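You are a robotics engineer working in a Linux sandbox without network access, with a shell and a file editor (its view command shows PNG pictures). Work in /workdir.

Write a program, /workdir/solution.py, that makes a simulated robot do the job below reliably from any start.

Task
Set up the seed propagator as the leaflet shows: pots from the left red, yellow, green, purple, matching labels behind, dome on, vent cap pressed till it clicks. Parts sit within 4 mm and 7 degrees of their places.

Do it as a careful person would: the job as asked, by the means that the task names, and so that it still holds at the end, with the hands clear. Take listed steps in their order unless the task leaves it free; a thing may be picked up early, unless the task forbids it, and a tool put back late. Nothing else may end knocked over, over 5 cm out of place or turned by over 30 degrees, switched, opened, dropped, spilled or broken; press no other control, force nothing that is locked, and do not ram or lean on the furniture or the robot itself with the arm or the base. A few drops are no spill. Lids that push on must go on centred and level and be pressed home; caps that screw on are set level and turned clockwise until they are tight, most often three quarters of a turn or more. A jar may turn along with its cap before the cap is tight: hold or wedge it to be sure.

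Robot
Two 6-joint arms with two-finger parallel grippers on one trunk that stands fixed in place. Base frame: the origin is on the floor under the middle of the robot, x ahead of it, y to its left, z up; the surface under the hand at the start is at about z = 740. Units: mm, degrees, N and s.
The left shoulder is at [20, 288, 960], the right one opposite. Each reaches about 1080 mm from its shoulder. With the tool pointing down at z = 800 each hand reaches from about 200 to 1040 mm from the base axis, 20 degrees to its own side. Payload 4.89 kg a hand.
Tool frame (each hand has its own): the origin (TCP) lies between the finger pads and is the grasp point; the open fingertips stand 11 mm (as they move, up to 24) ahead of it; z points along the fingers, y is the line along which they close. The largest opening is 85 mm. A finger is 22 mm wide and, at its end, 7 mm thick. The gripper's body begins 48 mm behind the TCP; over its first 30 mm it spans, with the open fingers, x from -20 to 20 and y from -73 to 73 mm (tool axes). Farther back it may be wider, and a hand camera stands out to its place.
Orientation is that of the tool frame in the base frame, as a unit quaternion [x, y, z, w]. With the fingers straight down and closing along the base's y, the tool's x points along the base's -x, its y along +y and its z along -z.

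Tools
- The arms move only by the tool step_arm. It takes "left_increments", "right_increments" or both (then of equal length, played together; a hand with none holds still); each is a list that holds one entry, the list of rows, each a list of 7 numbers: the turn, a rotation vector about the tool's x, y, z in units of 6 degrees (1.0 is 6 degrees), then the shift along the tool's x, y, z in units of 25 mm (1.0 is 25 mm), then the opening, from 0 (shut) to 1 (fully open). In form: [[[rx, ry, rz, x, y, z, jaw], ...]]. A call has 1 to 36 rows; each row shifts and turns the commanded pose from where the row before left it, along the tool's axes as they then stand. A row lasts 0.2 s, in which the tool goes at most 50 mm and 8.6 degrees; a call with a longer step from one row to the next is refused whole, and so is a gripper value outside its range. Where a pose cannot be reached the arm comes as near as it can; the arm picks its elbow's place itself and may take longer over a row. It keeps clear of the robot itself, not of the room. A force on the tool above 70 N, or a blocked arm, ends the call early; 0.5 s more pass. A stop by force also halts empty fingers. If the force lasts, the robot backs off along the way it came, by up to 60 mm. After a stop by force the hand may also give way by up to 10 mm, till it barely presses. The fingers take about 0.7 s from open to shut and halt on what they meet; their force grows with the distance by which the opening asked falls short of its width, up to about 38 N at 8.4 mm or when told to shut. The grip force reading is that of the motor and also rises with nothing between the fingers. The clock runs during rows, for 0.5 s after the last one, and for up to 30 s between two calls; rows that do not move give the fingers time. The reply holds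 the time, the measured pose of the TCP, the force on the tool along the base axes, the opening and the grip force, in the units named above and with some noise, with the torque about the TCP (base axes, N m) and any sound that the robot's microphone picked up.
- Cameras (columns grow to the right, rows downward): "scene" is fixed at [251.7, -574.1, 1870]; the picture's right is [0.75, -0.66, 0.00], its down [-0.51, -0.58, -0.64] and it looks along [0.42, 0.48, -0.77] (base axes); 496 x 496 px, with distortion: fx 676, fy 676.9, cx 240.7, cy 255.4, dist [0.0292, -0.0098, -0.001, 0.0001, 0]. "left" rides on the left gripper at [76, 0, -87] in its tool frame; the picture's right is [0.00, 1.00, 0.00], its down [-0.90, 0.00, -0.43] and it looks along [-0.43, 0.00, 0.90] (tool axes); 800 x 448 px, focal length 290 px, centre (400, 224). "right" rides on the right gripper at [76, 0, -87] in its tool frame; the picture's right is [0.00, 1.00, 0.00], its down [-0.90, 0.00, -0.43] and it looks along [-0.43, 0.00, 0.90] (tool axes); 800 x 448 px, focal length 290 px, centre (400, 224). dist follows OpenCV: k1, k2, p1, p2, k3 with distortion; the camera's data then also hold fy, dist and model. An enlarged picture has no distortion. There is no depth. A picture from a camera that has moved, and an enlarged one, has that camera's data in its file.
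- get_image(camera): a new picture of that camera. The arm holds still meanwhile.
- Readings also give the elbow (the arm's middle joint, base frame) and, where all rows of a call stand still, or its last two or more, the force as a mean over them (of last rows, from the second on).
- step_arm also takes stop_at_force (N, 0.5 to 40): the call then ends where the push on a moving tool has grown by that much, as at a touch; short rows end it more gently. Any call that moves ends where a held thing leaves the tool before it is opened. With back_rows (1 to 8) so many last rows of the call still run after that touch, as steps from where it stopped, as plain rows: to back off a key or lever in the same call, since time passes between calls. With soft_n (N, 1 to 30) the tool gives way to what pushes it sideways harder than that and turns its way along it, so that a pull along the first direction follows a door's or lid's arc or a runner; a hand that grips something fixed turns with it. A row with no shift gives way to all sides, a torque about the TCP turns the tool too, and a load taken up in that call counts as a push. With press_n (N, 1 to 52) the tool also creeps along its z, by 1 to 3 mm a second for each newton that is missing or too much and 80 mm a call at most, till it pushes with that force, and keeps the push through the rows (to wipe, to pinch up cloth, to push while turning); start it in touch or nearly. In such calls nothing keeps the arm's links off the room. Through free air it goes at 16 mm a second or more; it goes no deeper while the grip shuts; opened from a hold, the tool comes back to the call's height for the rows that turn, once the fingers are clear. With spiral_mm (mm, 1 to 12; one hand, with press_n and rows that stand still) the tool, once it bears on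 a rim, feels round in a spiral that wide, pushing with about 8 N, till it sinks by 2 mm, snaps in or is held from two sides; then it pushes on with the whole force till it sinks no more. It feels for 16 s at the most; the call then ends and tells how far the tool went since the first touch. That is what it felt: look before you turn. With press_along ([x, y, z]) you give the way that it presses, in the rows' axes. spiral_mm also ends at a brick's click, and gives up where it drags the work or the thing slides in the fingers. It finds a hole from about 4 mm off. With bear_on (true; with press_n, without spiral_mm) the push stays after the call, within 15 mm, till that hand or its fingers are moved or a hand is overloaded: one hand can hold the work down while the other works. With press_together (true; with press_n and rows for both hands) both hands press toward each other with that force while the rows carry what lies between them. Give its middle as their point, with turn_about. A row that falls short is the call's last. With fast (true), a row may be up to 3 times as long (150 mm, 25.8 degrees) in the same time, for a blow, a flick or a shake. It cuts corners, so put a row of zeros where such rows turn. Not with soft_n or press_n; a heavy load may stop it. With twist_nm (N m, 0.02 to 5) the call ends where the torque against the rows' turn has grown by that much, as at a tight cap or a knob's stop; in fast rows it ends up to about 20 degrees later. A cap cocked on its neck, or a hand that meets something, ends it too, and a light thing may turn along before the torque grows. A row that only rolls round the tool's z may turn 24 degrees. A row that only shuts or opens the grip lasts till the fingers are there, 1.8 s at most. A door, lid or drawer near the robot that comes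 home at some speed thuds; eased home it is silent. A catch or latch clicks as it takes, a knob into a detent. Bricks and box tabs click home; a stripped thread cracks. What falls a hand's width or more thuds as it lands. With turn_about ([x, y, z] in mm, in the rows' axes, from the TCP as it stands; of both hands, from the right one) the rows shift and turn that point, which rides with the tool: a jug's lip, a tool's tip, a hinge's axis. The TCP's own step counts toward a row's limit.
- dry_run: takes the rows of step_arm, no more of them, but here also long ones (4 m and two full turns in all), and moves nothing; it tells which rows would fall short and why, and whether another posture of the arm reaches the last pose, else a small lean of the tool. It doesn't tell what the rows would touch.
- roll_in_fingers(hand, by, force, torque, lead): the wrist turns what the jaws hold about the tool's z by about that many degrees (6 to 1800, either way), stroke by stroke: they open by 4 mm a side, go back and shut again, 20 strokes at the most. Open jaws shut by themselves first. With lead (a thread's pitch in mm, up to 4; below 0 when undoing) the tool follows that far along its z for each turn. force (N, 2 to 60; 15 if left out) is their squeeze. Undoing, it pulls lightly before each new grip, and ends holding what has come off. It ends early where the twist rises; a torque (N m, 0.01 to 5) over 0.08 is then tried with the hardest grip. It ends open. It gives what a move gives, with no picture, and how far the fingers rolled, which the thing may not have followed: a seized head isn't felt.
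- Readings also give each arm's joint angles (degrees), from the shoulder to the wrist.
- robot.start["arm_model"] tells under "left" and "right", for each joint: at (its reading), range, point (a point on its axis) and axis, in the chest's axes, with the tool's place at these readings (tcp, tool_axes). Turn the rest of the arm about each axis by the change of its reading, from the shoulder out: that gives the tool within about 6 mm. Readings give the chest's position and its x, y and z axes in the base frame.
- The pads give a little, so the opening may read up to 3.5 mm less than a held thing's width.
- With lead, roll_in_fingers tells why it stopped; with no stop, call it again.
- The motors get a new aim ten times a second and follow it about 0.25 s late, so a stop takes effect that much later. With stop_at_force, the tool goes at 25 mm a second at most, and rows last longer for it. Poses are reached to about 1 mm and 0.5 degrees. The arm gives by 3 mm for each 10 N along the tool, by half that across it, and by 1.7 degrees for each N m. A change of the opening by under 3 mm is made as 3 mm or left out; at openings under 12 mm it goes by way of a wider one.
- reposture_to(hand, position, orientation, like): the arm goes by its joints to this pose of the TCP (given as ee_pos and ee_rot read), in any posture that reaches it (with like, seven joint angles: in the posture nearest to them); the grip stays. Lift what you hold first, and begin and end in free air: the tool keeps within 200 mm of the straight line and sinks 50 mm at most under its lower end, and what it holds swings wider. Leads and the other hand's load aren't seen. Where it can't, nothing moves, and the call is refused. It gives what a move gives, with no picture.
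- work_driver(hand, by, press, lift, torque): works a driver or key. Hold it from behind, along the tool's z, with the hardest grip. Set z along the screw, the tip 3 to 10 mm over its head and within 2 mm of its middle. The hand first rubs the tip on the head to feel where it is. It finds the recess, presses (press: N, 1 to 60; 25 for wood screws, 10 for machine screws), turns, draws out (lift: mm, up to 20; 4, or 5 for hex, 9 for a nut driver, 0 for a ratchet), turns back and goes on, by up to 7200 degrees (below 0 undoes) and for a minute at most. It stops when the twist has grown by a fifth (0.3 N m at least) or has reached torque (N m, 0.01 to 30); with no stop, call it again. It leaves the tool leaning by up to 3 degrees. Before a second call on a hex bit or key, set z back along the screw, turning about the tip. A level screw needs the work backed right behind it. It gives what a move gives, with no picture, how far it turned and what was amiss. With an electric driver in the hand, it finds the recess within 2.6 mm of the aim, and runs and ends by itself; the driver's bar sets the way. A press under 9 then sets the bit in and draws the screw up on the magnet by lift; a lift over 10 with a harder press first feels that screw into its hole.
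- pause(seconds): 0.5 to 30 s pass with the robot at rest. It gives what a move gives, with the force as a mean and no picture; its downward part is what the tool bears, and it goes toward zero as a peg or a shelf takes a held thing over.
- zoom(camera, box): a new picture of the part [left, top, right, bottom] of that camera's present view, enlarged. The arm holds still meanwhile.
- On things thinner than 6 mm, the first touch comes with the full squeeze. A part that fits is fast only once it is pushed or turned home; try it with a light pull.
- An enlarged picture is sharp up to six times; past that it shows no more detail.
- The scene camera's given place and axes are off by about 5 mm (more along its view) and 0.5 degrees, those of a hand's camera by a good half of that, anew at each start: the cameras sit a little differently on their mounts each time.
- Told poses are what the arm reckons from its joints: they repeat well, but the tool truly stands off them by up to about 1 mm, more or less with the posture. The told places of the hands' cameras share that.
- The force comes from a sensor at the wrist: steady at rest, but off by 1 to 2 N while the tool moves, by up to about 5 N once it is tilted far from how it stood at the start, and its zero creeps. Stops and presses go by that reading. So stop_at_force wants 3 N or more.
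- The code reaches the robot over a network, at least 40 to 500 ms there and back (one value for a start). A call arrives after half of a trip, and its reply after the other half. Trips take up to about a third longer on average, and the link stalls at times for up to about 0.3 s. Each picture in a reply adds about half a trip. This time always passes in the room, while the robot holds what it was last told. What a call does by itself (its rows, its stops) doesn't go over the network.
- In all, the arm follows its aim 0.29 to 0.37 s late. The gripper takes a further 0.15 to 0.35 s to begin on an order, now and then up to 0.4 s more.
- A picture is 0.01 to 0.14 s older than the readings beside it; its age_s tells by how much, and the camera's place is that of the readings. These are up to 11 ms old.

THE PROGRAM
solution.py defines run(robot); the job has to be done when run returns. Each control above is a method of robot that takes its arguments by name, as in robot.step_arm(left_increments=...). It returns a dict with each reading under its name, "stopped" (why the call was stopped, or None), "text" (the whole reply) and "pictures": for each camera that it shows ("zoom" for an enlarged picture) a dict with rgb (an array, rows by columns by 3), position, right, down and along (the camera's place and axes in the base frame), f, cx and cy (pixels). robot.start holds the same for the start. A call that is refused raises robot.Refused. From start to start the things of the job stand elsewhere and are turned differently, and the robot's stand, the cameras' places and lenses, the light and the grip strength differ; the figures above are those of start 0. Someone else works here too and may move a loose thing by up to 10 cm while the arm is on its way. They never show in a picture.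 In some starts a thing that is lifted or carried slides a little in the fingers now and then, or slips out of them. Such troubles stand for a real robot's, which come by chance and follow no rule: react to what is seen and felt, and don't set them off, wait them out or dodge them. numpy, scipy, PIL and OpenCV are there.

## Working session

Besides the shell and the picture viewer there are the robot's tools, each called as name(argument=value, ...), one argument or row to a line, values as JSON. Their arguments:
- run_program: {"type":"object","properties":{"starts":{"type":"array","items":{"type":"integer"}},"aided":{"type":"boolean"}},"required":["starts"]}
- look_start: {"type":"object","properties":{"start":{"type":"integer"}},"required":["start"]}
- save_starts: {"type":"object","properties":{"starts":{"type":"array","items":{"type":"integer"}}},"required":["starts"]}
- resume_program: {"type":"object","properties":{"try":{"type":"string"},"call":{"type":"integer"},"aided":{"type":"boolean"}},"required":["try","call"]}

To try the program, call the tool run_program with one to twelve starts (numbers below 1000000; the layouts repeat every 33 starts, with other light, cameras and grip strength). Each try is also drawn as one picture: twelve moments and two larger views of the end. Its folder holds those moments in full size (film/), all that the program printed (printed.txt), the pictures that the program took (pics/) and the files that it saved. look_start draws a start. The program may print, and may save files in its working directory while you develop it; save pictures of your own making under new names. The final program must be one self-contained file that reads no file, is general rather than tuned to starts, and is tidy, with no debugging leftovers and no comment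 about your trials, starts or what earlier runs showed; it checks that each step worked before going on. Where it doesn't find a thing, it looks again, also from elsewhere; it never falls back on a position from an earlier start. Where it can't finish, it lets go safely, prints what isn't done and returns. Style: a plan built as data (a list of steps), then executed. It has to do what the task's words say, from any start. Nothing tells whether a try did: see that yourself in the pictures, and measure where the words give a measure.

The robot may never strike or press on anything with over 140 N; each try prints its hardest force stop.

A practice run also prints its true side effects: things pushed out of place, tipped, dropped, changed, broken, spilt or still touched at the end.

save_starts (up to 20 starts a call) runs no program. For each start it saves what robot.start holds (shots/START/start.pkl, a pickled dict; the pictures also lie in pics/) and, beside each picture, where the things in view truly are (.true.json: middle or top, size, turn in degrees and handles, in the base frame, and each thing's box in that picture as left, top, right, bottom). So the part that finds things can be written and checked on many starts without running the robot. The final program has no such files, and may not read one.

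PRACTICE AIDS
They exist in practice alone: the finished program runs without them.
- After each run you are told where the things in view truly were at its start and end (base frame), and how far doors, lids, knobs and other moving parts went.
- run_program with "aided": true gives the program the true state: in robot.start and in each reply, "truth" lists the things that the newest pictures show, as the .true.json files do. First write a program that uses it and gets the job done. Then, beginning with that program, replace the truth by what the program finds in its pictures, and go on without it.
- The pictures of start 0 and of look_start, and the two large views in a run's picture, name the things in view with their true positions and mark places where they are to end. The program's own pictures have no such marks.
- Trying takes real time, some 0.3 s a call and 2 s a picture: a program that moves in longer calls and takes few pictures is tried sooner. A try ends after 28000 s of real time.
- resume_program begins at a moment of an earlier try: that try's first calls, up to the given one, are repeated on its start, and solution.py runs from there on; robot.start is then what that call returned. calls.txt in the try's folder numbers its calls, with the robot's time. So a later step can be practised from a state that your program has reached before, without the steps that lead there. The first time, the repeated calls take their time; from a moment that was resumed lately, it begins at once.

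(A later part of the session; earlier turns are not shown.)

```bash
cd /workdir && cat src/p4_arm.py src/p5a_bench.py
```

```text
# ---------------------------------------------------------------- the arms

DOWN = frame(pitch=180)    # fingers straight down, closing along y, the camera toward the robot
LENS = frame((76, 0, -87), pitch=-25.45) @ frame(yaw=90)    # the camera in the tool's frame
PICTURE, FOCAL = np.array([800, 448]), 290.0
FULL_OPENING = 85.0
PICK_PLAY, PINCH_PLAY, PUT_PLAY = 12, 9, 6    # how much wider than a part the jaws open to take it or to leave it
ELBOW_ROOM = 45.0    # how far a forearm may always go outside of its shoulder


class Trouble(Exception):
    """A step didn't go as it should; it may be tried again."""


def fingertip(opening):
    """How far the fingertips stand ahead of the TCP."""
    return float(np.interp(opening, (0, 17, 42, 59, 85), (24, 23.6, 21.7, 18.5, 10.5)))


def finger_solids(opening):
    tip = fingertip(opening)
    sections = ((11, 7, 0, 6), (11, 13, 6, 40), (20, 31, 40, 65))
    return [box(half_width, thickness / 2, tip - end, tip - start, y=side * (opening + thickness) / 2)
            for half_width, thickness, start, end in sections for side in (-1, 1)]


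def hand_solids(opening):
    return finger_solids(opening) + [box(20, 73, -95, -48), cylinder(40, -240, -78),
                                     box(18, 30, -120, -79, x=80), box(11, 30, -119, -77, x=-39)]


@lru_cache(maxsize=None)
def hand_surface(opening):
    return np.vstack([solid.surface(3 if index < 4 else 12) for index, solid in enumerate(hand_solids(opening))])


def pointing(position, yaw=0.0, lean=0.0):
    """A tool pose whose fingers point down and lean toward the direction `yaw`."""
    return frame(position, yaw, -lean) @ DOWN


def viewpoint(target, distance, yaw=0.0, lean=0.0, above=10.0):
    """The tool pose from which the camera sees the target some degrees above the picture's middle."""
    tool = pointing((0, 0, 0), yaw, lean)
    return frame(target - carry(tool @ LENS @ frame(roll=above), (0, 0, distance))) @ tool


@dataclass
class Grasp:
    arm: "Arm"
    tool: np.ndarray       # the tool's pose in the part's frame
    width: float
    turn: float = None     # how the part is turned on its seat; None if it can't be seated from this grasp

    @property
    def opening(self):
        return self.width + (PINCH_PLAY if self.turn is None else PICK_PLAY)


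class Arm:
    def __init__(self, robot, side):
        self.robot, self.side = robot, side
        self.sign = 1 if side == "left" else -1
        self.shoulder = np.add(robot.start["chest position"], robot.start["arm_model"][side]["point"][0])
        self.mount, self.is_calibrated = np.eye(4), False
        self.leeway = ELBOW_ROOM        # how far outside of the shoulder there is known to be room, low down
        self.jaws = FULL_OPENING
        self.load = self.grasp = None   # the part in the fingers, and how it was taken
        self.hold = None                # the load's pose in the tool's frame
        self.usual_hold = None          # that pose as it was grasped, or after its last slide
        self.lie = None                 # a pose in which the load can rest
        self.heard_click = False
        self._read(robot.start)

    def _read(self, reply):
        self.pose = frame(reply[f"{self.side}_ee_pos"])
        self.pose[:3, :3] = Rotation.from_quat(reply[f"{self.side}_ee_rot"]).as_matrix()
        self.opening = reply[f"{self.side}_width"]
        self.heard_click |= any(sound in str(reply.get("heard")) for sound in ("snap", "click"))
        if self.load is not None:
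            self.load.pose = self.pose @ self.hold

    def posture(self, pose):
        """Where the forearm ends, seen from the shoulder, and the last joint's angle at a pose."""
        wrist = pose[:3, 3] - 242 * pose[:3, 2] - self.shoulder
        bearing = np.arctan2(wrist[1], wrist[0]) + self.sign * np.arcsin(134 / norm(wrist[:2]))
        across = np.array([-np.sin(bearing), np.cos(bearing), 0])
        link = np.cross(pose[:3, 2], across)
        link /= norm(link)
        return (wrist - 100 * link + 134 * self.sign * across,
                np.degrees(np.arctan2(-link @ pose[:3, 1], -link @ pose[:3, 0])))

    def reaches(self, pose):
        """Whether the arm gets there without swinging its forearm out to where a wall may be."""
        forearm, roll = self.posture(pose)
        leeway = self.leeway if forearm[2] < 225 else ELBOW_ROOM
        return norm(forearm) < 802 and abs(roll) < 160 and self.sign * forearm[1] < leeway

    def bulk(self, pose, opening):
        """Points on the hand, and under the joints behind it."""
        joints = np.linspace(carry(pose, (0, 0, -242)), self.shoulder + self.posture(pose)[0], 4)
        return np.vstack([carry(pose, hand_surface(round(opening))),
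                          *(joint + circle(45, -66, 8)[:, :3] for joint in joints)])

    def between(self, start, goal, shares):
        """Poses on the straight way, turning so that the last joint stays within its range."""
        swing = Rotation.align_vectors([goal[:3, 2]], [start[:3, 2]])[0].as_rotvec(degrees=True)
        twist = turn_between(nudge([0, 0, 0, *swing]) @ start, goal)[2]
        needed = self.posture(start)[1] - self.posture(goal)[1]
        twist = needed + wrap(twist - needed)
        poses = np.array([nudge([0, 0, 0, *share * swing]) @ start @ frame(yaw=share * twist)
                          for share in shares])
        poses[:, :3, 3] = start[:3, 3] + np.outer(shares, goal[:3, 3] - start[:3, 3])
        return poses

    def _path(self, waypoints, pace, is_eased):
        poses = (self.pose,) + waypoints
        return [row for a, b in zip(poses, poses[1:]) for row in self._rows(a, b, pace, is_eased)]

    def _rows(self, start, goal, pace, is_eased):
        sweep = 20 * norm(turn_between(*self.between(start, goal, (0.45, 0.5))))
        count = int(max(norm(goal[:3, 3] - start[:3, 3]) / pace, sweep / 7.5)) + 1
        steps = np.r_[0.3, 0.7, np.ones(count - 1), 0.7, 0.3] if is_eased and count > 1 else np.ones(count)
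        poses = self.between(start, goal, np.r_[0, np.cumsum(steps)] / steps.sum())
        return [[*turn_between(a, b) / 6, *(inv(a) @ b)[:3, 3] / 25, self.jaws / FULL_OPENING]
                for a, b in zip(poses, poses[1:])]

    def _play(self, rows, **options):
        for first in range(0, len(rows), 36):
            chunk = np.array(rows[first:first + 36], float).tolist()
            reply = self.robot.step_arm(**{f"{self.side}_increments": [chunk]}, **options)
            self._read(reply)
            if self.load is not None and (self.opening < self.grasp.width - 6
                                          or "left the tool" in (reply["stopped"] or "")):
                lost, self.load = self.load, None
                lost.holder, lost.is_astray = None, True
                raise Trouble(f"the {lost.name} slipped out of the fingers")
            if reply["stopped"]:
                break
        return reply

    def move(self, *waypoints, pace=40.0):
        reply = self._play(self._path(waypoints, pace, True))
        if reply["stopped"]:
            raise Trouble(f"the {self.side} arm was stopped: {reply['stopped']}")

    def feel(self, *waypoints, force=6.0, pace=2.0):
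        """Creeps along until the hand meets something; tells whether it did."""
        return bool(self._play(self._path(waypoints, pace, False), stop_at_force=force)["stopped"])

    def press(self, force, shift=(0, 0, 0), **options):
        """Pushes straight down, perhaps while shifting."""
        row = [0, 0, 0, *np.dot(shift, self.pose[:3, :3]) / 250, self.jaws / FULL_OPENING]
        self._play([row] * 10, press_n=force, press_along=(-self.pose[2, :3]).tolist(), **options)

    def set_jaws(self, opening):
        self.jaws = float(np.clip(opening, 0, FULL_OPENING))
        self._play([[0, 0, 0, 0, 0, 0, self.jaws / FULL_OPENING]])

    def take(self, part, grasp):
        """Shuts the jaws on a part, which centres it between them."""
        self.set_jaws(grasp.width - 9)
        if not -5 < self.opening - grasp.width < 2.5:
            raise Trouble(f"the jaws shut to {self.opening:.0f} mm on the {part.name}")
        self.load, self.grasp, self.hold = part, grasp, inv(self.pose) @ part.pose
        self.hold[1, 3] -= carry(self.hold, grasp.tool[:3, 3])[1]
        self.usual_hold, self.lie = self.hold, part.pose if grasp.turn is None else part.place
        part.holder, part.is_seated, part.has_fallen = self, False, False

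    def release(self):
        if self.load.holder is self:
            self.load.holder = None
        self.load = None
        self.set_jaws(self.grasp.width + PUT_PLAY)

    def look(self, points):
        """An enlarged picture that takes in the points, as far as the camera's view allows."""
        local = carry(inv(self.pose @ LENS), points)
        pixels = np.clip(PICTURE / 2 + FOCAL * local[:, :2] / np.maximum(local[:, 2:], 20), 0, PICTURE)
        size = PICTURE * np.clip((np.ptp(pixels, axis=0) / PICTURE).max(), 0.3, 1)
        corner = np.clip((pixels.min(axis=0) + pixels.max(axis=0) - size) / 2, 0, PICTURE - size)
        reply = self.robot.zoom(camera=self.side, box=np.r_[corner, corner + size].astype(int).tolist())
        margin = (1, -0.3 if self.load is None else 1.3, 1)
        fingers = [(self.pose, replace(solid, half=solid.half + margin)) for solid in finger_solids(self.opening)]
        return View(reply["pictures"]["zoom"], self.mount, fingers)


# ---------------------------------------------------------------- the bench

# Spots of the table that are looked at in turn: the side, x, y and the camera's distance.
TOUR = (("left", 820, 420, 420), ("left", 820, 130, 420), ("right", 790, -140, 400),
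        ("right", 920, -140, 300), ("left", 820, 600, 420), ("right", 900, 30, 300),
        ("right", 880, -300, 330), ("left", 620, 380, 420), ("left", 620, 100, 380),
        ("right", 620, -160, 380), ("left", 930, 200, 300), ("right", 720, -400, 380))
# The hand's yaw and lean, and how far it stands to the side.
CALIBRATION_VIEWS = ((0, 0, 90), (0, 0, -90), (70, 0, 0), (140, -15, 0), (0, 25, 0), (-70, 0, 0), (-140, -15, 0))
# How far back and to the side the camera stands, as shares of its distance.
PAIRED_VIEWS = ((0, 0.25), (0, -0.25))
ROUND_VIEWS = ((0, 0.45), (0.35, 0), (0, -0.45))


def around(point, radius):
    return point + circle(radius, 0, 12)[:, :3]


def extent(part, margin):
    """Points that span a part and a margin round it."""
    corners = carry(part.pose, part.shape.edges[:, :3])
    return np.vstack([corners + sign * margin * axis for axis in np.eye(3) for sign in (-1, 1)])


class Bench:
    """The two arms, and what is known about the parts."""

    def __init__(self, robot):
        self.arms = {side: Arm(robot, side) for side in ("left", "right")}
        self.refusal = robot.Refused
        self.parts = parts_list()
        self.trough = self.parts["trough"]
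        self.stands = []     # the labels' holders
        self.misses = []     # poses of the tool at which a grasp came to nothing

    def known(self):
        return [part for part in self.parts.values() if part.pose is not None]

    def solids(self, *besides):
        return self.stands + [solid for part in self.known() if part not in besides and not part.is_astray
                              for solid in part.placed_solids()]

    def other(self, arm):
        return next(other for other in self.arms.values() if other is not arm)

    def free_arm(self, point):
        """The nearest arm whose hand is empty."""
        return min(self.arms.values(), key=lambda arm: (arm.load is not None, norm(arm.shoulder - point)))

    # ------------------------------------------------------------ getting about

    def room(self, arm, poses, opening=None):
        """How far the hand and its load keep from all other parts at these poses."""
        points = [arm.bulk(pose, arm.opening if opening is None else opening) for pose in poses]
        if arm.load is not None:
            load = np.vstack([solid.surface(8) for solid in arm.load.shape.solids])
            points += [carry(pose @ arm.hold, load) for pose in poses]
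        return clearance(np.vstack(points), self.solids(arm.load))

    def travel(self, arm, goal, opening=None):
        """Goes up, across and down to a pose, with the other arm out of the way."""
        self.park(self.other(arm))
        self.cross(arm, goal, opening)

    def cross(self, arm, goal, opening):
        """Goes to a pose at a height that clears all parts; empty jaws change their opening up there."""
        opening = None if arm.load else opening
        shares = np.linspace(0, 1, int(norm(goal[:2, 3] - arm.pose[:2, 3]) / 15) + 8)
        lowest = min(arm.pose[2, 3], goal[2, 3])
        for level in np.arange(lowest, lowest + 300, 8):
            ends = [raised(pose, max(level - pose[2, 3], 0)) for pose in (arm.pose, goal)]
            if self.room(arm, arm.between(*ends, shares), opening) > (12 if arm.load else 20):
                break
        if ends[0][2, 3] > arm.pose[2, 3]:
            arm.move(ends[0], pace=20)
        if opening is not None:
            arm.jaws = opening
        arm.move(*([ends[1], goal] if ends[1][2, 3] > goal[2, 3] else [goal]), pace=30 if arm.load else 45)

    def park(self, arm):
        rest = pointing((450, 350 * arm.sign, 1000))
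        if norm(arm.pose[:3, 3] - rest[:3, 3]) > 30:
            self.cross(arm, rest, FULL_OPENING)

    def vantage(self, arm, target, distance, aside):
        """A pose in reach from which the camera sees a spot, leaning the hand if it has to; or None."""
        poses = (viewpoint(target, nearer * distance, yaw * arm.sign, lean, 26 if arm.load else 10)
                 @ frame((*np.multiply(aside, nearer * distance), 0))
                 for nearer in (1, 0.85, 0.7) for lean in (0, 8, 16, 24, 32) for yaw in (0, 30, 60, -30, 90))
        return next(filter(arm.reaches, poses), None)

    def look_round(self, arm, target, distance, points, asides=((0, 0),)):
        """Takes pictures of the points round a spot, from those places beside it that are in reach."""
        views = []
        for aside in asides:
            goal = self.vantage(arm, target, distance, aside)
            if goal is not None:
                self.travel(arm, goal, FULL_OPENING)
                views.append(arm.look(points))
        return views

    # ------------------------------------------------------------ finding things

    def put_at(self, part, pose):
        """Notes where a part is; whatever sits in the trough goes along with the trough."""
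        if part.shape.symmetry == 180 and slant(pose) < 30:
            facing = -90 if part.pose is None else heading(part.pose)
            pose = pose @ frame(yaw=180 * (abs(wrap(heading(pose) - facing)) > 90))
        if part is self.trough and part.pose is not None:
            pose = levelled(pose, pose[2, 3])
            shift = pose @ inv(part.pose)
            for member in self.known():
                if member.is_seated:
                    member.pose = shift @ member.pose
        part.pose, part.is_astray = pose, False
        for arm in self.arms.values():
            arm.leeway = max(arm.leeway, arm.sign * (part.middle - arm.shoulder)[1] + 120)

    def surroundings(self, part):
        """The solids that may hide a part or be in its way; the trough takes its contents along."""
        return self.solids(part, *(member for member in self.known() if member.is_seated and part is self.trough))

    def upright_sightings(self, arm, view, part):
        """Searches a picture for a part that stands on a board, and for one on the table."""
        levels = (TABLE,) if part is self.trough else (TABLE + BOARD, TABLE)[:1 + arm.is_calibrated]
        rise = 1.0 if arm.is_calibrated else 6.0
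        return [search(view, part, frame((0, 0, level)), self.surroundings(part), rise) for level in levels]

    def accept(self, part, sighting):
        """Takes a sighting for the part, if it is plain and the spot is free."""
        seen = replace(part, pose=sighting.pose)
        is_found = (sighting.is_plain and seen.heights.min() > TABLE - 15
                    and clearance(carry(seen.pose, part.shape.edges[:, :3]), self.surroundings(part)) > -8
                    and all(norm(other.middle - seen.middle) > 15 or other.is_astray or slant(seen.pose) > 10
                            for other in self.known() if other is not part and other.shape is part.shape))
        if is_found:
            self.put_at(part, sighting.pose)
        return is_found

    def spot(self, arm, view, part):
        """Searches a picture for a part that stands upright."""
        sightings = self.upright_sightings(arm, view, part)
        return self.accept(part, sightings[-1] if sightings[-1].rank > 1.4 * sightings[0].rank else sightings[0])

    def locate(self, arm, views, part, target, reach):
        """Searches pictures of a spot for a part, whichever way it lies."""
        others = self.surroundings(part)
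        guesses = [replace(part, pose=sighting.pose) for view in views[:2]
                   for sighting in self.upright_sightings(arm, view, part) if sighting.is_sure]
        fits = [track(views, guess, adrift(guess, 1.5), others) for guess in guesses]
        if part is not self.trough:
            fits.append(search_fallen(views, part, target, others, reach))
        part.has_fallen = True
        return any(self.accept(part, fit) for fit in sorted(fits, key=lambda fit: -fit.rank)[:1])

    def find(self, parts, arms, enough=None):
        """Looks the table over until the parts, or enough of them, are found."""
        missing = list(parts)
        for side, x, y, distance in TOUR:
            arm = self.arms[side]
            if arm in arms and missing and not (enough and enough(missing)):
                target = np.array([x, y, TABLE + 30])
                for view in self.look_round(arm, target, distance, around(target, 0.45 * distance)):
                    missing = [part for part in missing if not self.spot(arm, view, part)]
        return missing

    def confirm(self, view, part, shift=4.0):
        """Measures a part anew, close to where it was last seen."""
        is_loose = part.has_fallen or part.holder is not None
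        freedom = adrift(part, shift / 2, 0.5) if is_loose else resting(part, shift, min(shift, 2), 2)
        sighting = track([view], part, freedom, self.solids(part))
        if sighting.is_sure:
            self.put_at(part, sighting.pose)
        return sighting

    def confirm_seated(self, view, part):
        """Measures where a part lies within the play of its seat."""
        part.pose = levelled(part.pose, part.place[2, 3])
        sighting = track([view], part, resting(part, 0.7, 0.7, 0.5, 0.1), self.solids(part))
        if sighting.is_sure:
            part.pose = sighting.pose

    def find_again(self, part):
        """Looks for a part that isn't where it was: round its last place first, then all over."""
        part.is_astray = True
        last = part.middle[:2]
        near = (260, 400) if part.shape.radius < 50 else (340, 420)
        tour = sorted(((np.array([x, y]), 380) for _, x, y, _ in TOUR), key=lambda spot: norm(spot[0] - last))
        for place, distance in [(last, distance) for distance in near] + tour:
            target = np.r_[place, TABLE + 35]
            arm = self.free_arm(target)
            views = self.look_round(arm, target, distance, around(target, 0.55 * distance), ROUND_VIEWS)
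            if views and self.locate(arm, views, part, target, 0.5 * distance):
                return
        raise Trouble(f"the {part.name} is nowhere to be seen")

    def measure_trough(self, arm):
        """Measures the empty trough from both ends."""
        for _ in range(3):
            rim = carry(self.trough.pose, (0, 0, TROUGH.height))
            views = self.look_round(arm, rim, 280, extent(self.trough, 20), PAIRED_VIEWS)
            sighting = track(views, self.trough, resting(self.trough, 3, 0.7, 1), self.solids(self.trough))
            if sighting.is_sure and sighting.support > 0.7:
                return self.put_at(self.trough, sighting.pose)
            self.find_again(self.trough)

    def follow_trough(self, views):
        """Checks that the trough is still there, and measures it anew by all that sits in it."""
        members = [part for part in self.known() if part.is_seated]
        edges = np.vstack([carry_edges(inv(self.trough.pose) @ m.pose, m.shape.edges) for m in members])
        group = Part("propagator", replace(TROUGH, edges=edges, solids=[], skin=None), pose=self.trough.pose)
        sighting = track(views, group, resting(group, 2, 1, 0.5, 0.1), self.solids())
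        if sighting.is_sure and len(members) > 1:
            self.put_at(self.trough, sighting.pose)
        return sighting.is_sure

    def follow_load(self, arm, view):
        """Measures how the load sits in the fingers, where it may have slid down or swung."""
        part = replace(arm.load, pose=arm.pose @ arm.usual_hold)
        plumb = np.degrees(np.arctan2(-arm.pose[2, 0], -arm.pose[2, 2]))
        pivot = arm.pose @ frame((0, 0, fingertip(arm.opening) - 8), pitch=plumb)
        spin = 0.5 if part.shape.symmetry == 360 else 1.0
        still, slid = (track([view], part, Freedom(pivot, np.array(spread)), self.solids(arm.load))
                       for spread in ((0.7, 0.5, 0.7, 0.5, 1, spin), (1, 0.5, 4, 1, 7, spin)))
        sighting = slid if slid.rank > 1.15 * still.rank else still
        if sighting.is_sure:
            arm.load.pose, arm.hold = sighting.pose, inv(arm.pose) @ sighting.pose
            if sighting is slid:
                arm.usual_hold = arm.hold
        return sighting.is_sure
```

```bash
cd /workdir && cat src/p5c_grasps.py src/p6_steps.py
```

```text
# ---------------------------------------------------------------- choosing grasps

MEETING = (620, 0, 1000)    # where one hand passes a part to the other
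LEANS = (0, 5, 10, 15, 20, 25, 30, 35, 40, -10, -20)


def cheapest(options):
    """Of pairs of a cost and an option, the one with the least cost."""
    return min(options, key=lambda option: option[0], default=(np.inf, None))


def grip_pose(grip, yaw, lean):
    """The tool's pose in a part's frame, with the pads as far down the part as they may go."""
    sine = np.sin(np.radians(lean))
    aside = np.clip(0.5 * (grip.high - grip.low) * sine, -8, 8)
    crossing = (0, 0, grip.low + (11 - abs(aside)) * abs(sine))
    return pointing(crossing, yaw, lean) @ frame((-aside, 0, -fingertip(grip.width)))


def meeting_pose(given, taken):
    """A pose of the part at which two hands with these grasps come from their own sides; or None."""
    lean = slant(given.tool, taken.tool) / 2
    for yaw in (35, 50):
        ways = [pointing(MEETING, yaw - 90 * grasp.arm.sign, lean) for grasp in (given, taken)]
        pose = frame(MEETING)
        pose[:3, :3] = Rotation.align_vectors(
            [ways[0][:3, 2], ways[1][:3, 2], ways[0][:3, 0]],
            [given.tool[:3, 2], taken.tool[:3, 2], given.tool[:3, 0]], (1, 1, 1e-3))[0].as_matrix()
        if all(grasp.arm.reaches(pose @ grasp.tool @ frame((0, 0, -back), turn))
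               for grasp in (given, taken) for back, turn in ((0, 15), (70, -15))):
            return pose
    return None


class Planner:
    """Weighs the ways to get a part from where it lies onto its seat."""

    def __init__(self, bench, part):
        self.bench, self.part, self.shape = bench, part, part.shape
        self.floor = min(part.heights.min(), TABLE + BOARD + 3)
        self.solids = bench.solids(bench.parts[part.name]) + [(np.eye(4), box(2000, 2000, 0, self.floor - 3))]
        self.level = max(member.heights.max() for member in bench.known() if member.is_seated) + 20
        self.yaws = (-90, 90) if self.shape.symmetry else range(-180, 180, 10)
        self._seatings = {}

    def strain(self, arm, tool, opening, lift):
        """How awkward a pose is: close to other things, steep, with the wrist turned far, or tried before."""
        if slant(tool, DOWN) > 52 or not (arm.reaches(tool) and arm.reaches(raised(tool, lift))):
            return np.inf
        room = clearance(arm.bulk(tool, opening), self.solids)
        misses = sum(norm(tool[:3, 3] - miss[:3, 3]) < 14 and norm(turn_between(tool, miss)) < 25
                     for miss in self.bench.misses)
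        return (4 * max(5 - room, 0) + 100 * (room < 0.5) + 40 * misses
                + slant(tool, DOWN) / 4 + abs(arm.posture(tool)[1]) / 30)

    def picking(self, grasp):
        lift = max(self.level - self.part.heights.min(), 75)
        return self.strain(grasp.arm, self.part.pose @ grasp.tool, grasp.opening, lift)

    def seatings(self, arm, grip, lean):
        """The cost of setting the part down, for each direction in which the hand may face."""
        if (arm, grip.low, lean) not in self._seatings:
            place = self.part.place
            self._seatings[arm, grip.low, lean] = {
                yaw: 20 * (lean < 0) + self.strain(arm, place @ grip_pose(grip, yaw, lean),
                                                   grip.width + PUT_PLAY, self.level - place[2, 3])
                for yaw in self.yaws}
        return self._seatings[arm, grip.low, lean]

    def direct(self):
        """The best grasp from which the part goes straight onto its seat, with its cost."""
        grip, best = self.shape.grip, (np.inf, None)
        reversal = np.inf if self.shape is PLATE else 15 * (self.shape is LABEL)
        for lean, arm in product(LEANS, self.bench.arms.values()):
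            if abs(lean) / 4 > best[0]:
                break
            for yaw in self.yaws:
                grasp = Grasp(arm, grip_pose(grip, yaw, lean), grip.width, 0.0)
                picking = self.picking(grasp)
                for final, seating in self.seatings(arm, grip, lean).items() if picking < best[0] else ():
                    cost = picking + seating + (0 if final == yaw else reversal)
                    if cost < best[0]:
                        best = cost, replace(grasp, turn=final - yaw)
        return best

    def pinch_pose(self, pinch, jaws, lean, aside):
        """The tool's pose for a pinch, as deep as the floor allows, and the share of the patch that it covers."""
        down, tip = -(self.part.pose @ jaws)[2, :3], fingertip(pinch.width)
        tool = jaws @ frame(pitch=np.degrees(np.arctan2(down[0], down[2])) + lean) @ frame((aside, 0, 8 - tip))
        hand = hand_surface(pinch.width + 4)
        tool = tool @ frame((0, 0, min(carry(self.part.pose @ tool, hand)[:, 2].min() - self.floor, 0)))
        patch = carry(inv(tool) @ jaws @ inv(pinch.jaws), pinch.patch)
        is_free = clearance(carry(self.part.pose @ tool, hand), self.part.placed_solids()) > 0.7
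        return tool, is_free * np.mean((np.abs(patch[:, 0]) < 11) & (patch[:, 2] < tip + 0.3))

    def pinches(self):
        """The grasps that only pick the part up, with their costs."""
        spins = (0,) if self.shape.symmetry else range(0, 180, 20)
        asides = (0, 4, -4, 8, -8, 11, -11) if self.shape.is_flat else (0, 5, -5)
        for pinch, spin, aside in product(self.shape.pinches, spins, asides):
            jaws = frame(yaw=spin) @ pinch.jaws
            if abs((self.part.pose @ jaws)[2, 1]) > 0.7:
                continue
            poses = [self.pinch_pose(pinch, jaws, lean, aside) for lean in (0, 6, -6, 12, -12, 20, -20, 30, -30)]
            for arm, flip in product(self.bench.arms.values(), (0, 180)):
                grasps = [(Grasp(arm, tool @ frame(yaw=flip), pinch.width), cover) for tool, cover in poses if cover > 0.5]
                yield cheapest((self.picking(grasp) + 20 * (1 - cover), grasp) for grasp, cover in grasps)

    def meeting(self, given, margin):
        """The other hand's grasp on a part that is held like this, and the part's pose for it; or None."""
        arm = self.bench.other(given.arm)
        hand = [(given.tool, solid) for play in (0, PUT_PLAY) for solid in hand_solids(given.width + play)]
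        for shorter in (0, 8)[:1 + self.shape.is_flat]:
            grip = replace(self.shape.grip, low=self.shape.grip.low + shorter)
            cost, lean, final = min((cost, lean, yaw) for lean in LEANS
                                    for yaw, cost in self.seatings(arm, grip, lean).items())
            grasps = [Grasp(arm, grip_pose(grip, yaw, lean), grip.width, final - yaw) for yaw in self.yaws]
            rooms = [clearance(carry(grasp.tool, hand_surface(grip.width + PICK_PLAY)), hand) for grasp in grasps]
            for index in np.argsort(rooms)[::-1]:
                pose = meeting_pose(given, grasps[index]) if rooms[index] > margin and cost < 100 else None
                if pose is not None:
                    return grasps[index], pose
        return None

    def best(self):
        """The best grasp: a direct one if it can be had, else one for passing the part on or laying it aside."""
        best = self.direct()
        if best[0] > 45 and self.part.has_fallen:
            for cost, grasp in sorted(self.pinches(), key=lambda option: option[0])[:80]:
                if cost + 25 > min(best[0], 125):
                    break
                best = cheapest((best, (cost + (25 if self.meeting(grasp, 4) else 55), grasp)))
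        return best

    def poke(self, arms):
        """An arm, and its pose with the shut fingertips on the middle of the part's top."""
        top = np.r_[self.part.middle[:2], self.part.heights.max()]
        poses = [pointing(top, yaw, lean) @ frame((0, 0, -fingertip(0)))
                 for lean in range(0, 41, 4) for yaw in range(-90, 91, 30)]
        cost, best = cheapest((self.strain(arm, raised(pose, 6), 0, 30), (arm, pose)) for arm in arms for pose in poses)
        if cost > 100:
            raise Trouble(f"no fingertips get at the top of the {self.part.name}")
        return best

# ---------------------------------------------------------------- the steps


def calibrate(bench, side):
    """Learns how a hand's camera sits, by looking at the plate or the pots from all round."""
    arm = bench.arms[side]
    wanted = [part for part in bench.parts.values() if part.shape in (PLATE, POT)]
    plate = bench.parts["plate"]
    missing = bench.find(wanted, [arm], lambda missing: plate not in missing or len(missing) < 3)
    marks = [plate] if plate not in missing else [part for part in wanted if part not in missing]
    if not marks:
        raise Trouble(f"the {side} camera shows neither the plate nor a pot")
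    centre = np.mean([part.middle for part in marks], axis=0)
    views = []
    for yaw, lean, aside in CALIBRATION_VIEWS:
        pose = viewpoint(centre, 270, yaw, lean) @ frame((0, aside, 0))
        if arm.reaches(pose):
            bench.travel(arm, pose, FULL_OPENING)
            views.append(arm.look(np.vstack([extent(part, 15) for part in marks])))
    for shift in (6.0, 1.0):
        seen = []
        for view, part in ((view, part) for view in views for part in marks):
            view.camera, others = view.told @ arm.mount, bench.solids(part)
            sighting = track([view], part, resting(part, shift, shift, shift / 5, shift / 8), others)
            if sighting.is_sure:
                seen.append((view, part, in_view(view, part, sighting.pose, others)[0], sighting.pose))
        if len({view for view, *_ in seen}) < 3:
            raise Trouble(f"too few views bear out the {side} camera's place")
        mount, poses, misfit = fit_mount(seen, marks)
        arm.mount = mount
        for part, pose in poses.items():
            part.pose = pose
    if misfit > 1.0:
        arm.mount = np.eye(4)
        raise Trouble(f"the views of the {side} camera disagree")
    arm.is_calibrated = True


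def survey(bench):
    """Finds every part that isn't known yet, the large ones first."""
    unknown = [part for part in bench.parts.values() if part.pose is None]
    missing = bench.find(sorted(unknown, key=lambda part: -part.shape.radius), bench.arms.values())
    if missing:
        raise Trouble("not found: " + ", ".join(part.name for part in missing))
    bench.stands = [(part.pose, part.shape.stand) for part in bench.known() if part.shape.stand is not None]


def offset(part, pose):
    """How far the part's middle is from where it would be at that pose, and by what angle."""
    shift = norm(part.middle - carry(pose, (0, 0, part.shape.height / 2)))
    turn = wrap(heading(inv(pose) @ part.pose), part.shape.symmetry) if part.shape.symmetry else 0
    return shift, np.hypot(turn, slant(part.pose, pose))


def hover(part, tool, opening, height):
    """A pose of the tool at the part, drawn back until the fingertips are that high above the part."""
    way = np.array([0, 0, 1]) - tool[2, 1] * tool[:3, 1]
    tips = carry(tool, hand_surface(round(opening)))[:, 2].min()
    top = carry(part.pose, (0, 0, part.shape.height))[2] if part.shape.radius > 50 else part.heights.max()
    return frame(way / way[2] * (top + height - tips)) @ tool


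def close_in(bench, part, grasp):
    """Brings the open fingers round the part, and shuts them; a pinch feels for the floor."""
    arm, goal, expected = grasp.arm, part.pose @ grasp.tool, part.pose
    extra = 3 * (grasp.turn is None)
    bench.misses.append(goal)
    arm.feel(goal @ frame((0, 0, extra)), pace=1.5 if extra else 3)
    if norm(arm.pose[:3, 3] - goal[:3, 3]) > 3 + extra:
        raise Trouble(f"the fingers met something on their way to the {part.name}")
    sighting = bench.confirm(arm.look(extent(part, 10)), part, 1.5)
    if sighting.share > 0.2 and not (sighting.is_sure and offset(part, expected)[0] < 4):
        raise Trouble(f"the {part.name} isn't between the fingers")
    arm.take(part, grasp)
    bench.misses.clear()


def drag_clear(bench, part):
    """Slides a low part, under the shut fingertips, to where there is more room round it."""
    arm, pose = Planner(bench, part).poke(bench.arms.values())
    body, solids = carry(part.pose, part.shape.all_edges[:, :3]), bench.solids(part)

    def room(shift):
        if clearance(body + shift / 2, solids) < 0 or clearance(arm.bulk(frame(shift) @ raised(pose, 6), 0), solids) < 2:
            return -1
        return clearance(body + shift, solids) - 0.05 * shift[0]

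    shift = max((shift for length in (15, 30, 45) for shift in circle(length, 0, 16)[:, :3]), key=room)
    bench.travel(arm, raised(pose, 15), 0.0)
    part.is_astray = True
    arm.feel(raised(pose, -25), force=4, pace=1.5)
    arm.press(4, shift)
    arm.move(raised(arm.pose, 40), pace=10)
    bench.misses.clear()


def choose_grasp(bench, part):
    for _ in range(3):
        cost, grasp = Planner(bench, part).best()
        if cost < 100 or np.ptp(part.heights) > 30 or part.shape.radius > 50:
            break
        drag_clear(bench, part)
        bench.find_again(part)
    if cost > 200:
        raise Trouble(f"neither hand can take the {part.name} to its place")
    return grasp


def pick(bench, part):
    """Takes the part and lifts it off."""
    for count in range(5):
        grasp = choose_grasp(bench, part)
        arm, expected = grasp.arm, part.pose
        bench.travel(arm, hover(part, part.pose @ grasp.tool, grasp.opening, 22), grasp.opening)
        sighting = bench.confirm(arm.look(extent(part, 25)), part)
        if max(offset(part, expected)) < 5 if sighting.is_sure else count and sighting.share < 0.2:
            break
        if not sighting.is_sure:
            bench.find_again(part)
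    else:
        raise Trouble(f"the {part.name} doesn't stay put")
    arm.move(hover(part, part.pose @ grasp.tool, grasp.opening, 8))
    close_in(bench, part, grasp)
    for hand in bench.arms.values():
        hand.heard_click = False
    arm.move(raised(arm.pose, 18), pace=8)


def look_at_load(bench, arm):
    if not bench.follow_load(arm, arm.look(extent(arm.load, 10))):
        raise Trouble(f"the {arm.load.name} doesn't show in the fingers")


def hand_over(bench, part):
    """Passes a part that was picked up askew to the other hand, which takes it the right way."""
    giver = part.holder
    look_at_load(bench, giver)
    meeting = Planner(bench, part).meeting(replace(giver.grasp, tool=inv(giver.hold)), 1)
    if meeting is None:
        lay_aside(bench, giver)
        raise Trouble(f"the {part.name} had to be laid aside for a new grasp")
    grasp, pose = meeting
    taker = grasp.arm
    bench.travel(giver, pose @ inv(giver.hold))
    look_at_load(bench, giver)
    taker.jaws = grasp.opening
    taker.move(*(part.pose @ grasp.tool @ frame((0, 0, -back)) for back in (110, 45)))
    if not bench.confirm(taker.look(extent(part, 20)), part).is_sure:
        raise Trouble(f"the other hand doesn't see the {part.name}")
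    taker.move(part.pose @ grasp.tool @ frame((0, 0, -30)), pace=10)
    close_in(bench, part, grasp)
    giver.release()
    giver.move(giver.pose @ frame((0, 0, -100)), pace=12)


def lay_aside(bench, arm):
    """Sets the load down on a free spot of the table, turned so that it is easy to take again."""
    part = arm.load
    lying = replace(part, pose=arm.lie, holder=None, has_fallen=True)
    centred = frame((*-lying.middle[:2], TABLE - lying.heights.min())) @ arm.lie
    options = []
    for yaw in (0, 45, -45, 90, -90):
        poses = (frame((x, arm.sign * y, 0), yaw) @ centred for x in (600, 540) for y in (120, 240, 0))
        pose = next((pose for pose in poses if arm.reaches(raised(pose, 30) @ inv(arm.hold))
                     and bench.room(arm, [pose @ inv(arm.hold)]) > 25), None)
        if pose is not None:
            options.append((Planner(bench, replace(lying, pose=pose)).best()[0], pose))
    if options:
        bench.travel(arm, raised(cheapest(options)[1], 30) @ inv(arm.hold))
    arm.feel(raised(arm.pose, TABLE - 5 - part.heights.min()))
    arm.release()
    part.is_astray = True
    arm.move(raised(arm.pose, 60), pace=10)


def look_at_seat(bench, arm, part):
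    """A picture of a part and what is round its seat, by which the seat is measured anew; or None."""
    view = arm.look(np.vstack([extent(part, 10), around(part.place[:3, 3], 75)]))
    if not bench.follow_trough([view]):
        return None
    if part.parent is not bench.trough:
        bench.confirm_seated(view, part.parent)
    return view


def put(bench, part):
    """Lines the held part up over its seat by sight, sets it down by touch and lets go."""
    arm, shape = part.holder, part.shape

    def over_seat(height):
        return raised(part.place @ frame(yaw=arm.grasp.turn), height) @ inv(arm.hold)

    def misalignment():
        edges = carry(arm.hold, shape.edges[:, :3])
        return norm((carry(arm.pose, edges) - carry(over_seat(shape.entry + 6), edges))[:, :2], axis=1).max()

    def gap():
        return part.pose[2, 3] - part.place[2, 3]

    bench.travel(arm, over_seat(shape.entry + 25))
    for count in range(8):
        look_at_load(bench, arm)
        if look_at_seat(bench, arm, part) is None:
            bench.find_again(bench.trough)
            bench.travel(arm, over_seat(shape.entry + 25))
        elif count > 0 and misalignment() < 1.0 + 0.15 * count:
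            break
        else:
            arm.move(over_seat(shape.entry + 6), pace=10)
    else:
        raise Trouble(f"the {part.name} can't be lined up")
    arm.feel(over_seat(shape.entry + 1), over_seat(-4))
    if gap() > 2.5:
        print("gap", "first", part.name, round(gap(), 1))
        arm.feel(over_seat(-4), force=13, pace=1)
    if 4 < gap() < shape.entry + 5:
        print("gap", "second", part.name, round(gap(), 1))
        arm.press(10, spiral_mm=5)
    print("gap", part.name, round(gap(), 1))
    if gap() > 4:
        raise Trouble(f"the {part.name} stuck {gap():.0f} mm above its seat")
    arm.release()
    arm.move(hover(part, arm.pose, arm.opening, 25), pace=10)


def check_seated(bench, views, part):
    """Makes sure that a part sits in its place."""
    part.is_seated = False
    tip = np.degrees(1 / part.shape.radius)
    home = replace(part, pose=levelled(part.pose, part.place[2, 3]))
    snug, loose = (track(views, home, resting(home, *spreads), bench.solids(part))
                   for spreads in ((1, 0.7, tip, tip / 4), (2.5, 3, 2 * tip, 2 * tip)))
    sighting = loose if loose.rank > 1.15 * snug.rank else snug
    if not sighting.is_sure:
        part.is_astray = True
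        raise Trouble(f"the {part.name} doesn't show in its place")
    part.pose = sighting.pose
    shift, angle = offset(part, part.place)
    print("seat", part.name, (inv(part.parent.pose) @ part.pose)[:3, 3].round(1), round(angle, 1), sighting is loose)
    if shift > 3.2 or angle > 5.5:
        part.is_astray = True
        raise Trouble(f"the {part.name} sits {shift:.0f} mm and {angle:.0f} degrees off its place")
    part.pose, part.is_seated, part.has_fallen = levelled(part.pose, part.place[2, 3]), True, False


def review(bench, *parts):
    """Looks at parts that should be seated from two sides, and checks each."""
    target = np.mean([part.middle for part in parts], axis=0)
    points = np.vstack([extent(part, 40) for part in parts])
    for _ in range(2):
        views = bench.look_round(bench.free_arm(target), target, 230, points, PAIRED_VIEWS)
        if bench.follow_trough(views):
            break
        bench.find_again(bench.trough)
    for part in parts:
        check_seated(bench, views, part)


def inspect(bench, arm, part):
    """Checks a part from where the hand is, if its seat shows from there."""
    view = look_at_seat(bench, arm, part)
    if view is None:
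        review(bench, part)
    else:
        check_seated(bench, [view], part)


def seat(bench, name):
    """Gets a part from wherever it is onto its seat."""
    part = bench.parts[name]
    if part.is_astray:
        bench.find_again(part)
    if part.holder is None and np.all(np.less(offset(part, part.place), (4, 7))):
        return review(bench, part)
    if part.parent is bench.trough:
        bench.measure_trough(part.holder or choose_grasp(bench, part).arm)
    if part.holder is None:
        pick(bench, part)
    if part.holder.grasp.turn is None:
        hand_over(bench, part)
    arm = part.holder
    put(bench, part)
    inspect(bench, arm, part)


def look_over(bench):
    """Checks all pots and labels once more, and sets in anew any that has been disturbed."""
    parts = [part for part in bench.parts.values() if part.shape in (POT, LABEL)]
    for part in parts:
        if not part.is_seated:
            seat(bench, part.name)
    review(bench, *parts)


def press_home(bench, name):
    """Presses on the middle of a part with shut fingers until it clicks."""
    part = bench.parts[name]

    def has_clicked():
        return any(arm.heard_click for arm in bench.arms.values())

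    if has_clicked():
        part.is_astray = False
    elif not part.is_seated:
        seat(bench, name)
    arm, pose = Planner(bench, part).poke(bench.arms.values())
    bench.travel(arm, raised(pose, 30), 0.0)
    inspect(bench, arm, part)
    pose = Planner(bench, part).poke([arm])[1]
    bench.travel(arm, raised(pose, 8), 0.0)
    arm.feel(raised(pose, -3), force=4, pace=1)
    for force in (20, 32, 45):
        arm.press(force)
        if has_clicked():
            break
    arm.move(raised(arm.pose, 45), pace=10)
    if not has_clicked():
        part.is_seated = False
        raise Trouble(f"the {part.name} didn't click")
    inspect(bench, arm, part)


def back_off(bench):
    """Frees the hands from whatever they touch, and keeps what they hold."""
    for arm in sorted(bench.arms.values(), key=lambda arm: arm.load is not None):
        if arm.load is None and arm.jaws < arm.opening - 2:
            arm.set_jaws(arm.opening + PUT_PLAY)
        if bench.room(arm, [arm.pose]) < 15 or arm.pose[2, 3] < TABLE + 60:
            arm.move(raised(arm.pose, 20) if arm.load else arm.pose @ frame((0, 0, -45)), pace=8)


def clear_hands(bench):
    for arm in bench.arms.values():
        if arm.load is not None:
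            lay_aside(bench, arm)
    for arm in bench.arms.values():
        bench.park(arm)
```

```bash
cd /workdir && cat src/p7_plan.py src/dev.py src/exp.py harness.py; ls runs | tail -50
```

```text
# ---------------------------------------------------------------- the plan

@dataclass(eq=False)
class Step:
    title: str
    action: object
    arguments: tuple = ()
    group: str = None    # the steps of a group may be done in any order


PLAN = [
    Step("calibrate the left camera", calibrate, ("left",)),
    Step("calibrate the right camera", calibrate, ("right",)),
    Step("find all parts", survey),
    Step("set the plate into the trough", seat, ("plate",)),
    *(Step(f"set the {colour} pot in", seat, (f"{colour} pot",), "pots") for colour in ROW),
    *(Step(f"stick the {colour} label in", seat, (f"{colour} label",), "labels") for colour in ROW),
    Step("look the pots and labels over", look_over),
    Step("put the dome on", seat, ("dome",)),
    Step("set the vent cap on", seat, ("cap",)),
    Step("press the vent cap home", press_home, ("cap",)),
    Step("take the hands away", clear_hands),
]
ATTEMPTS = 8


def attempt(bench, step, after_trouble):
    """Does a step once; tells whether it worked."""
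    try:
        if after_trouble:
            back_off(bench)
        step.action(bench, *step.arguments)
        return True
    except (Trouble, bench.refusal) as trouble:
        print(f"Trying to {step.title}: {trouble}.")
        return False


def run(robot):
    bench = Bench(robot)
    pending, failures, went_well = list(PLAN), Counter(), True
    while pending and failures[pending[0]] < ATTEMPTS:
        step = pending[0]
        went_well = attempt(bench, step, not went_well)
        if went_well:
            pending.remove(step)
            continue
        failures[step] += 1
        if step.group and failures[step] == 3 and not any(arm.load for arm in bench.arms.values()):
            pending.remove(step)
            pending.insert(sum(other.group == step.group for other in pending), step)
    if pending:
        any(attempt(bench, PLAN[-1], True) for _ in range(3))
        print("Not done:", "; ".join(step.title for step in pending))


# ======== development wrapper (not part of the final program)
import json as _json, pickle as _pickle, time as _time, os as _os, traceback as _tb
_LOG = []; _FITS = []
_STATE = dict(truth={}, n=0, calls=0)
_NAMES = {"trough": "stoneware trough", "plate": "pot plate", "dome": "clear dome", "cap": "vent cap", "propagator": "stoneware trough",
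          "red label": "tomato label", "yellow label": "pepper label", "green label": "basil label", "purple label": "eggplant label",
          **{f"{c} pot": f"{c} seedling pot" for c in ROW}}
def _log(*a):
    _LOG.append(f"[{_STATE['calls']}] " + " ".join(str(x) for x in a))
_TRUE = {}
def _note_truth(ts):
    for t in ts:
        if 'centre' not in t: continue
        o = _TRUE.get(t['name']); _TRUE[t['name']] = t
        held = [_NAMES[a.load.name] for a in _STATE['arms'] if a.load is not None]
        if t['name'] in held: _TRUE.pop(t['name'])
        elif o and norm(np.subtract(o['centre'], t['centre'])) > 4:
            _log('MOVED', t['name'], o['centre'], t['centre'], 'yaw', o.get('yaw'), t.get('yaw'), 'tilt', t.get('tilt'))
_STATE['arms'] = []
_ai = Arm.__init__
def _ainit(s, *a):
    _ai(s, *a); _STATE['arms'].append(s)
Arm.__init__ = _ainit
class _Spy:
    def __init__(s, robot):
        s._r = robot; s.start = robot.start; s.Refused = robot.Refused; s.rec = [("start", None, robot.start)]
    def __getattr__(s, name):
        def call(**kw):
            _STATE['calls'] += 1
            r = getattr(s._r, name)(**kw)
            if 'truth' in r:
                _STATE['truth'] = {t['name']: t for t in r['truth']}
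                _note_truth(r['truth'])
            q = {k: v for k, v in r.items() if k not in ('pictures',)}
            q['pictures'] = {c: {**p, 'rgb': cv2.imencode('.png', p['rgb'])[1]} for c, p in r.get('pictures', {}).items()}
            s.rec.append((name, kw, q))
            if name == 'step_arm':
                h = 'left' if 'left_increments' in kw else 'right'
                o = {k: v for k, v in kw.items() if 'incr' not in k}
                extra = [l for l in r['text'].split('\n') if not l.startswith(('left_', 'right_', 'clock', 'chest', 'stopped', 'left joints', 'right joints'))]
                _log('  step', h, len(kw[h + '_increments'][0]), o or '', r[h + '_ee_pos'], 'F', r[h + '_wrist_force'], 'w', r[h + '_width'], 't', r['clock'], (r['stopped'] or '').replace('the force on the tool changed by as much as was asked; the commanded pose now lies on the row', 'TOUCH').split('TOUCH')[0] + ('TOUCH' if 'as was asked' in (r['stopped'] or '') else ''), extra or '')
            return r
        return call
def _err(part, pose):
    t = _STATE['truth'].get(_NAMES.get(part.name))
    if not t or 'centre' not in t: return ''
    e = carry(pose, (0, 0, part.shape.height / 2)) - t['centre']
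    dy = wrap(heading(pose) - t['yaw'], part.shape.symmetry) if part.shape.symmetry else 0
    return f"ERR {e.round(1)} {dy:.1f} tilt {slant(pose):.1f}/{t.get('tilt')}"
_depth = [0]
def _wrapfit(f, kind):
    def g(views, part, arg, others, *more):
        _depth[0] += 1
        try: s = f(views, part, arg, others, *more)
        finally: _depth[0] -= 1
        views = views if isinstance(views, list) else [views]
        if _depth[0] == 0 and views:
            view = views[-1]
            _log(kind, part.name + ('[cal]' if kind == 'track' and view._call != _STATE['calls'] or _STATE.get('cal') == _STATE['calls'] else ''), 'OK' if s.is_sure else 'no', f"h{s.share:.2f} s{s.support:.2f} c{s.colour:.2f} m{s.merit:.2f}", s.pose[:3, 3].round(1), f"{heading(s.pose):.1f} t{slant(s.pose):.1f}", _err(part, s.pose))
            _FITS.append(dict(call=view._call, calls=[v._call for v in views], allblinds=[[(p, tuple(vars(o).values())) for p, o in v.blinds] for v in views], kind=kind, name=part.name, held=part.holder is not None, pose=part.pose, arg=(arg.pivot, arg.spread) if kind == 'track' else arg, more=more,
                              others=[(p, tuple(vars(o).values())) for p, o in others], blinds=[(p, tuple(vars(o).values())) for p, o in view.blinds],
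                              mount=inv(view.told) @ view.camera, got=s.pose, sure=s.is_sure, truth=_STATE['truth'].get(_NAMES.get(part.name)),
                              edges=part.shape.edges if part.name == 'propagator' else None))
            for view in views if s.share and (kind != 'search' or s.is_sure) else []:
                if not hasattr(view, '_im'):
                    view._im = np.ascontiguousarray(view._rgb[:, :, ::-1])
                e, _ = in_view(view, part, s.pose, others)
                for u in view.project(carry(s.pose, e[:, :3])):
                    cv2.circle(view._im, tuple((u * 16).astype(int).tolist()), 14, (255, 0, 255) if s.is_sure else (0, 0, 255), -1, cv2.LINE_AA, 4)
                cv2.imwrite(f"ov{view._call:03d}.jpg", view._im)
        return s
    return g
search_fallen = _wrapfit(search_fallen, 'search_fallen'); track = _wrapfit(track, 'track'); search = _wrapfit(search, 'search')
_vi = View.__init__
def _vinit(s, picture, mount, blinds):
    _vi(s, picture, mount, blinds); s._rgb = np.array(picture['rgb']); s._call = _STATE['calls']
    cv2.imwrite(f"ov{s._call:03d}.jpg", s._rgb[:, :, ::-1])
View.__init__ = _vinit
_fm = fit_mount
def fit_mount(sights, parts):
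    m, p, e = _fm(sights, parts); _STATE['cal'] = _STATE['calls']
    _log('mount', m[:3, 3].round(2), turn_between(np.eye(4), m).round(2), 'misfit', round(e, 2), len(sights), [(q.name, _err(q, v)) for q, v in p.items()])
    return m, p, e
_pr = Planner.best
def _choose(s):
    t0 = _time.process_time(); c, r = _pr(s)
    if r is None:
        _log('route', s.part.name, 'NONE'); return c, r
    t = s.part.pose @ r.tool
    _log('route', s.part.name, round(c), r.tool[:3, 3].round(0), r.arm.side, 'w', r.width, 'slant', round(180 - slant(t)), 'rel', round(180 - slant(r.tool)), 'yaw', round(heading(t @ DOWN)), 'turn', r.turn, f"{_time.process_time() - t0:.0f}s")
    return c, r
Planner.best = _choose
_print = print
def print(*a):
    _log('PRINT', *a)
    if a[0] not in ('gap', 'seat'): _print(f"[{_STATE['calls']}]", *a)
_run = run
def run(robot):
    spy = _Spy(robot); t0 = _time.process_time()
    try:
        _run(spy)
    except Exception:
        _print(_tb.format_exc()[-900:])
    finally:
        _print('calls', _STATE['calls'], 'cpu', round(_time.process_time() - t0))
        open('log.txt', 'w').write('\n'.join(_LOG) + '\n')
        _pickle.dump((spy.rec, _FITS), open('rec.pkl', 'wb'))


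# ======== experiment: drop things on the way and let the program recover
_VICTIMS = None
_cross = Bench.cross
def _cross2(bench, arm, goal, opening):
    global _VICTIMS, _RNG
    part = arm.load
    if part is not None and _VICTIMS is None:
        _RNG = np.random.default_rng(int(bench.trough.pose[0, 3] * 1000) % 100000)
        _VICTIMS = {str(_RNG.choice(ROW)) + " pot", "cap"} | {str(c) + " label" for c in _RNG.choice(ROW, 2, replace=False)} | {str(_RNG.choice(["plate", "dome", ""]))}
        _print("victims", _VICTIMS)
    if part is not None and part.name in _VICTIMS:
        _VICTIMS.discard(part.name); rng = _RNG
        small = part.shape.radius < 50
        lift = rng.uniform(20, 60) if small else rng.uniform(25, 60)
        arm.move(raised(arm.pose, lift))
        toward = (bench.trough.middle - part.middle) * (1, 1, 0); toward /= norm(toward)
        d = rng.uniform(0, 50) if lift > 45 else 0
        tilt = rng.uniform(0, 15) if 'label' in part.name or not small else rng.uniform(20, 45)
        for sign in rng.permutation([-1, 1]):
            g = frame(toward * d) @ arm.pose @ frame(pitch=tilt * sign)
            if arm.reaches(g) and bench.room(arm, [g]) > 3:
                arm.move(g, pace=20); break
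        arm.load = None; part.holder, part.is_astray = None, True
        j = arm.jaws; arm.set_jaws(min(arm.grasp.width + 25, 85))
        arm.move(raised(arm.pose, 30)); arm.set_jaws(j)
        raise Trouble(f"EXP dropped the {part.name}")
    return _cross(bench, arm, goal, opening)
Bench.cross = _cross2
import sys,glob,time,pickle,numpy as np,cv2
exec(''.join(open(f).read() for f in sorted(glob.glob('/workdir/src/p[1-7]*_*.py'))))
np.set_printoptions(precision=2,suppress=True,linewidth=200)
def fits(run):
    rec,F=pickle.load(open(f'/workdir/runs/{run}/rec.pkl','rb')); P=parts_list(); cache={}
    def one(call,blinds,mount):
        if call not in cache:
            if len(cache)>6: cache.clear()
            d=dict(rec[call][2]['pictures']['zoom']); d['rgb']=cv2.imdecode(d['rgb'],1)
            cache[call]=View(d,mount,[(p,Solid(*o)) for p,o in blinds]); cache[call].rgb=d['rgb']
        cache[call].camera=cache[call].told@mount
        return cache[call]
    for f in F:
        def views(f=f): return [one(c,b,f['mount']) for c,b in zip(f.get('calls',[f['call']]),f.get('allblinds') or [f['blinds']])]
        part=Part('propagator',replace(TROUGH,edges=f['edges'],solids=[],skin=None)) if f['name']=='propagator' else P[f['name']]
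        yield f,views,replace(part,pose=f['pose'],holder=f.get('held') or None),[(p,Solid(*o)) for p,o in f['others']]
def overlay(v,part,pose,others,col=(255,0,255),im=None):
    im=np.ascontiguousarray(v.rgb[:,:,::-1]) if im is None else im
    for u in v.project(carry(pose,in_view(v,part,pose,others)[0][:,:3])): cv2.circle(im,tuple((u*16).astype(int).tolist()),14,col,-1,cv2.LINE_AA,4)
    return im
def brief(s): return f"h{s.share:.2f} s{s.support:.2f} c{s.colour:.2f} m{s.merit:.2f} {s.pose[:3,3].round(1)} {heading(s.pose):.0f} t{slant(s.pose):.0f}"
005_start7
006_start22
007_start31
008_start31
009_start31
010_start31
011_start31
012_start32
013_start31
014_start31
014_start32
015_start0
015_start14
015_start16
015_start2
015_start23
015_start7
016_start31
017_start1
017_start10
017_start11
017_start12
017_start13
017_start3
017_start4
017_start5
017_start6
017_start7
017_start8
017_start9
018_start34
018_start36
018_start40
018_start41
018_start42
018_start45
019_start10
019_start11
019_start16
019_start7
020_start34
020_start36
020_start41
020_start42
021_start34
021_start36
021_start40
021_start41
021_start42
021_start45
```

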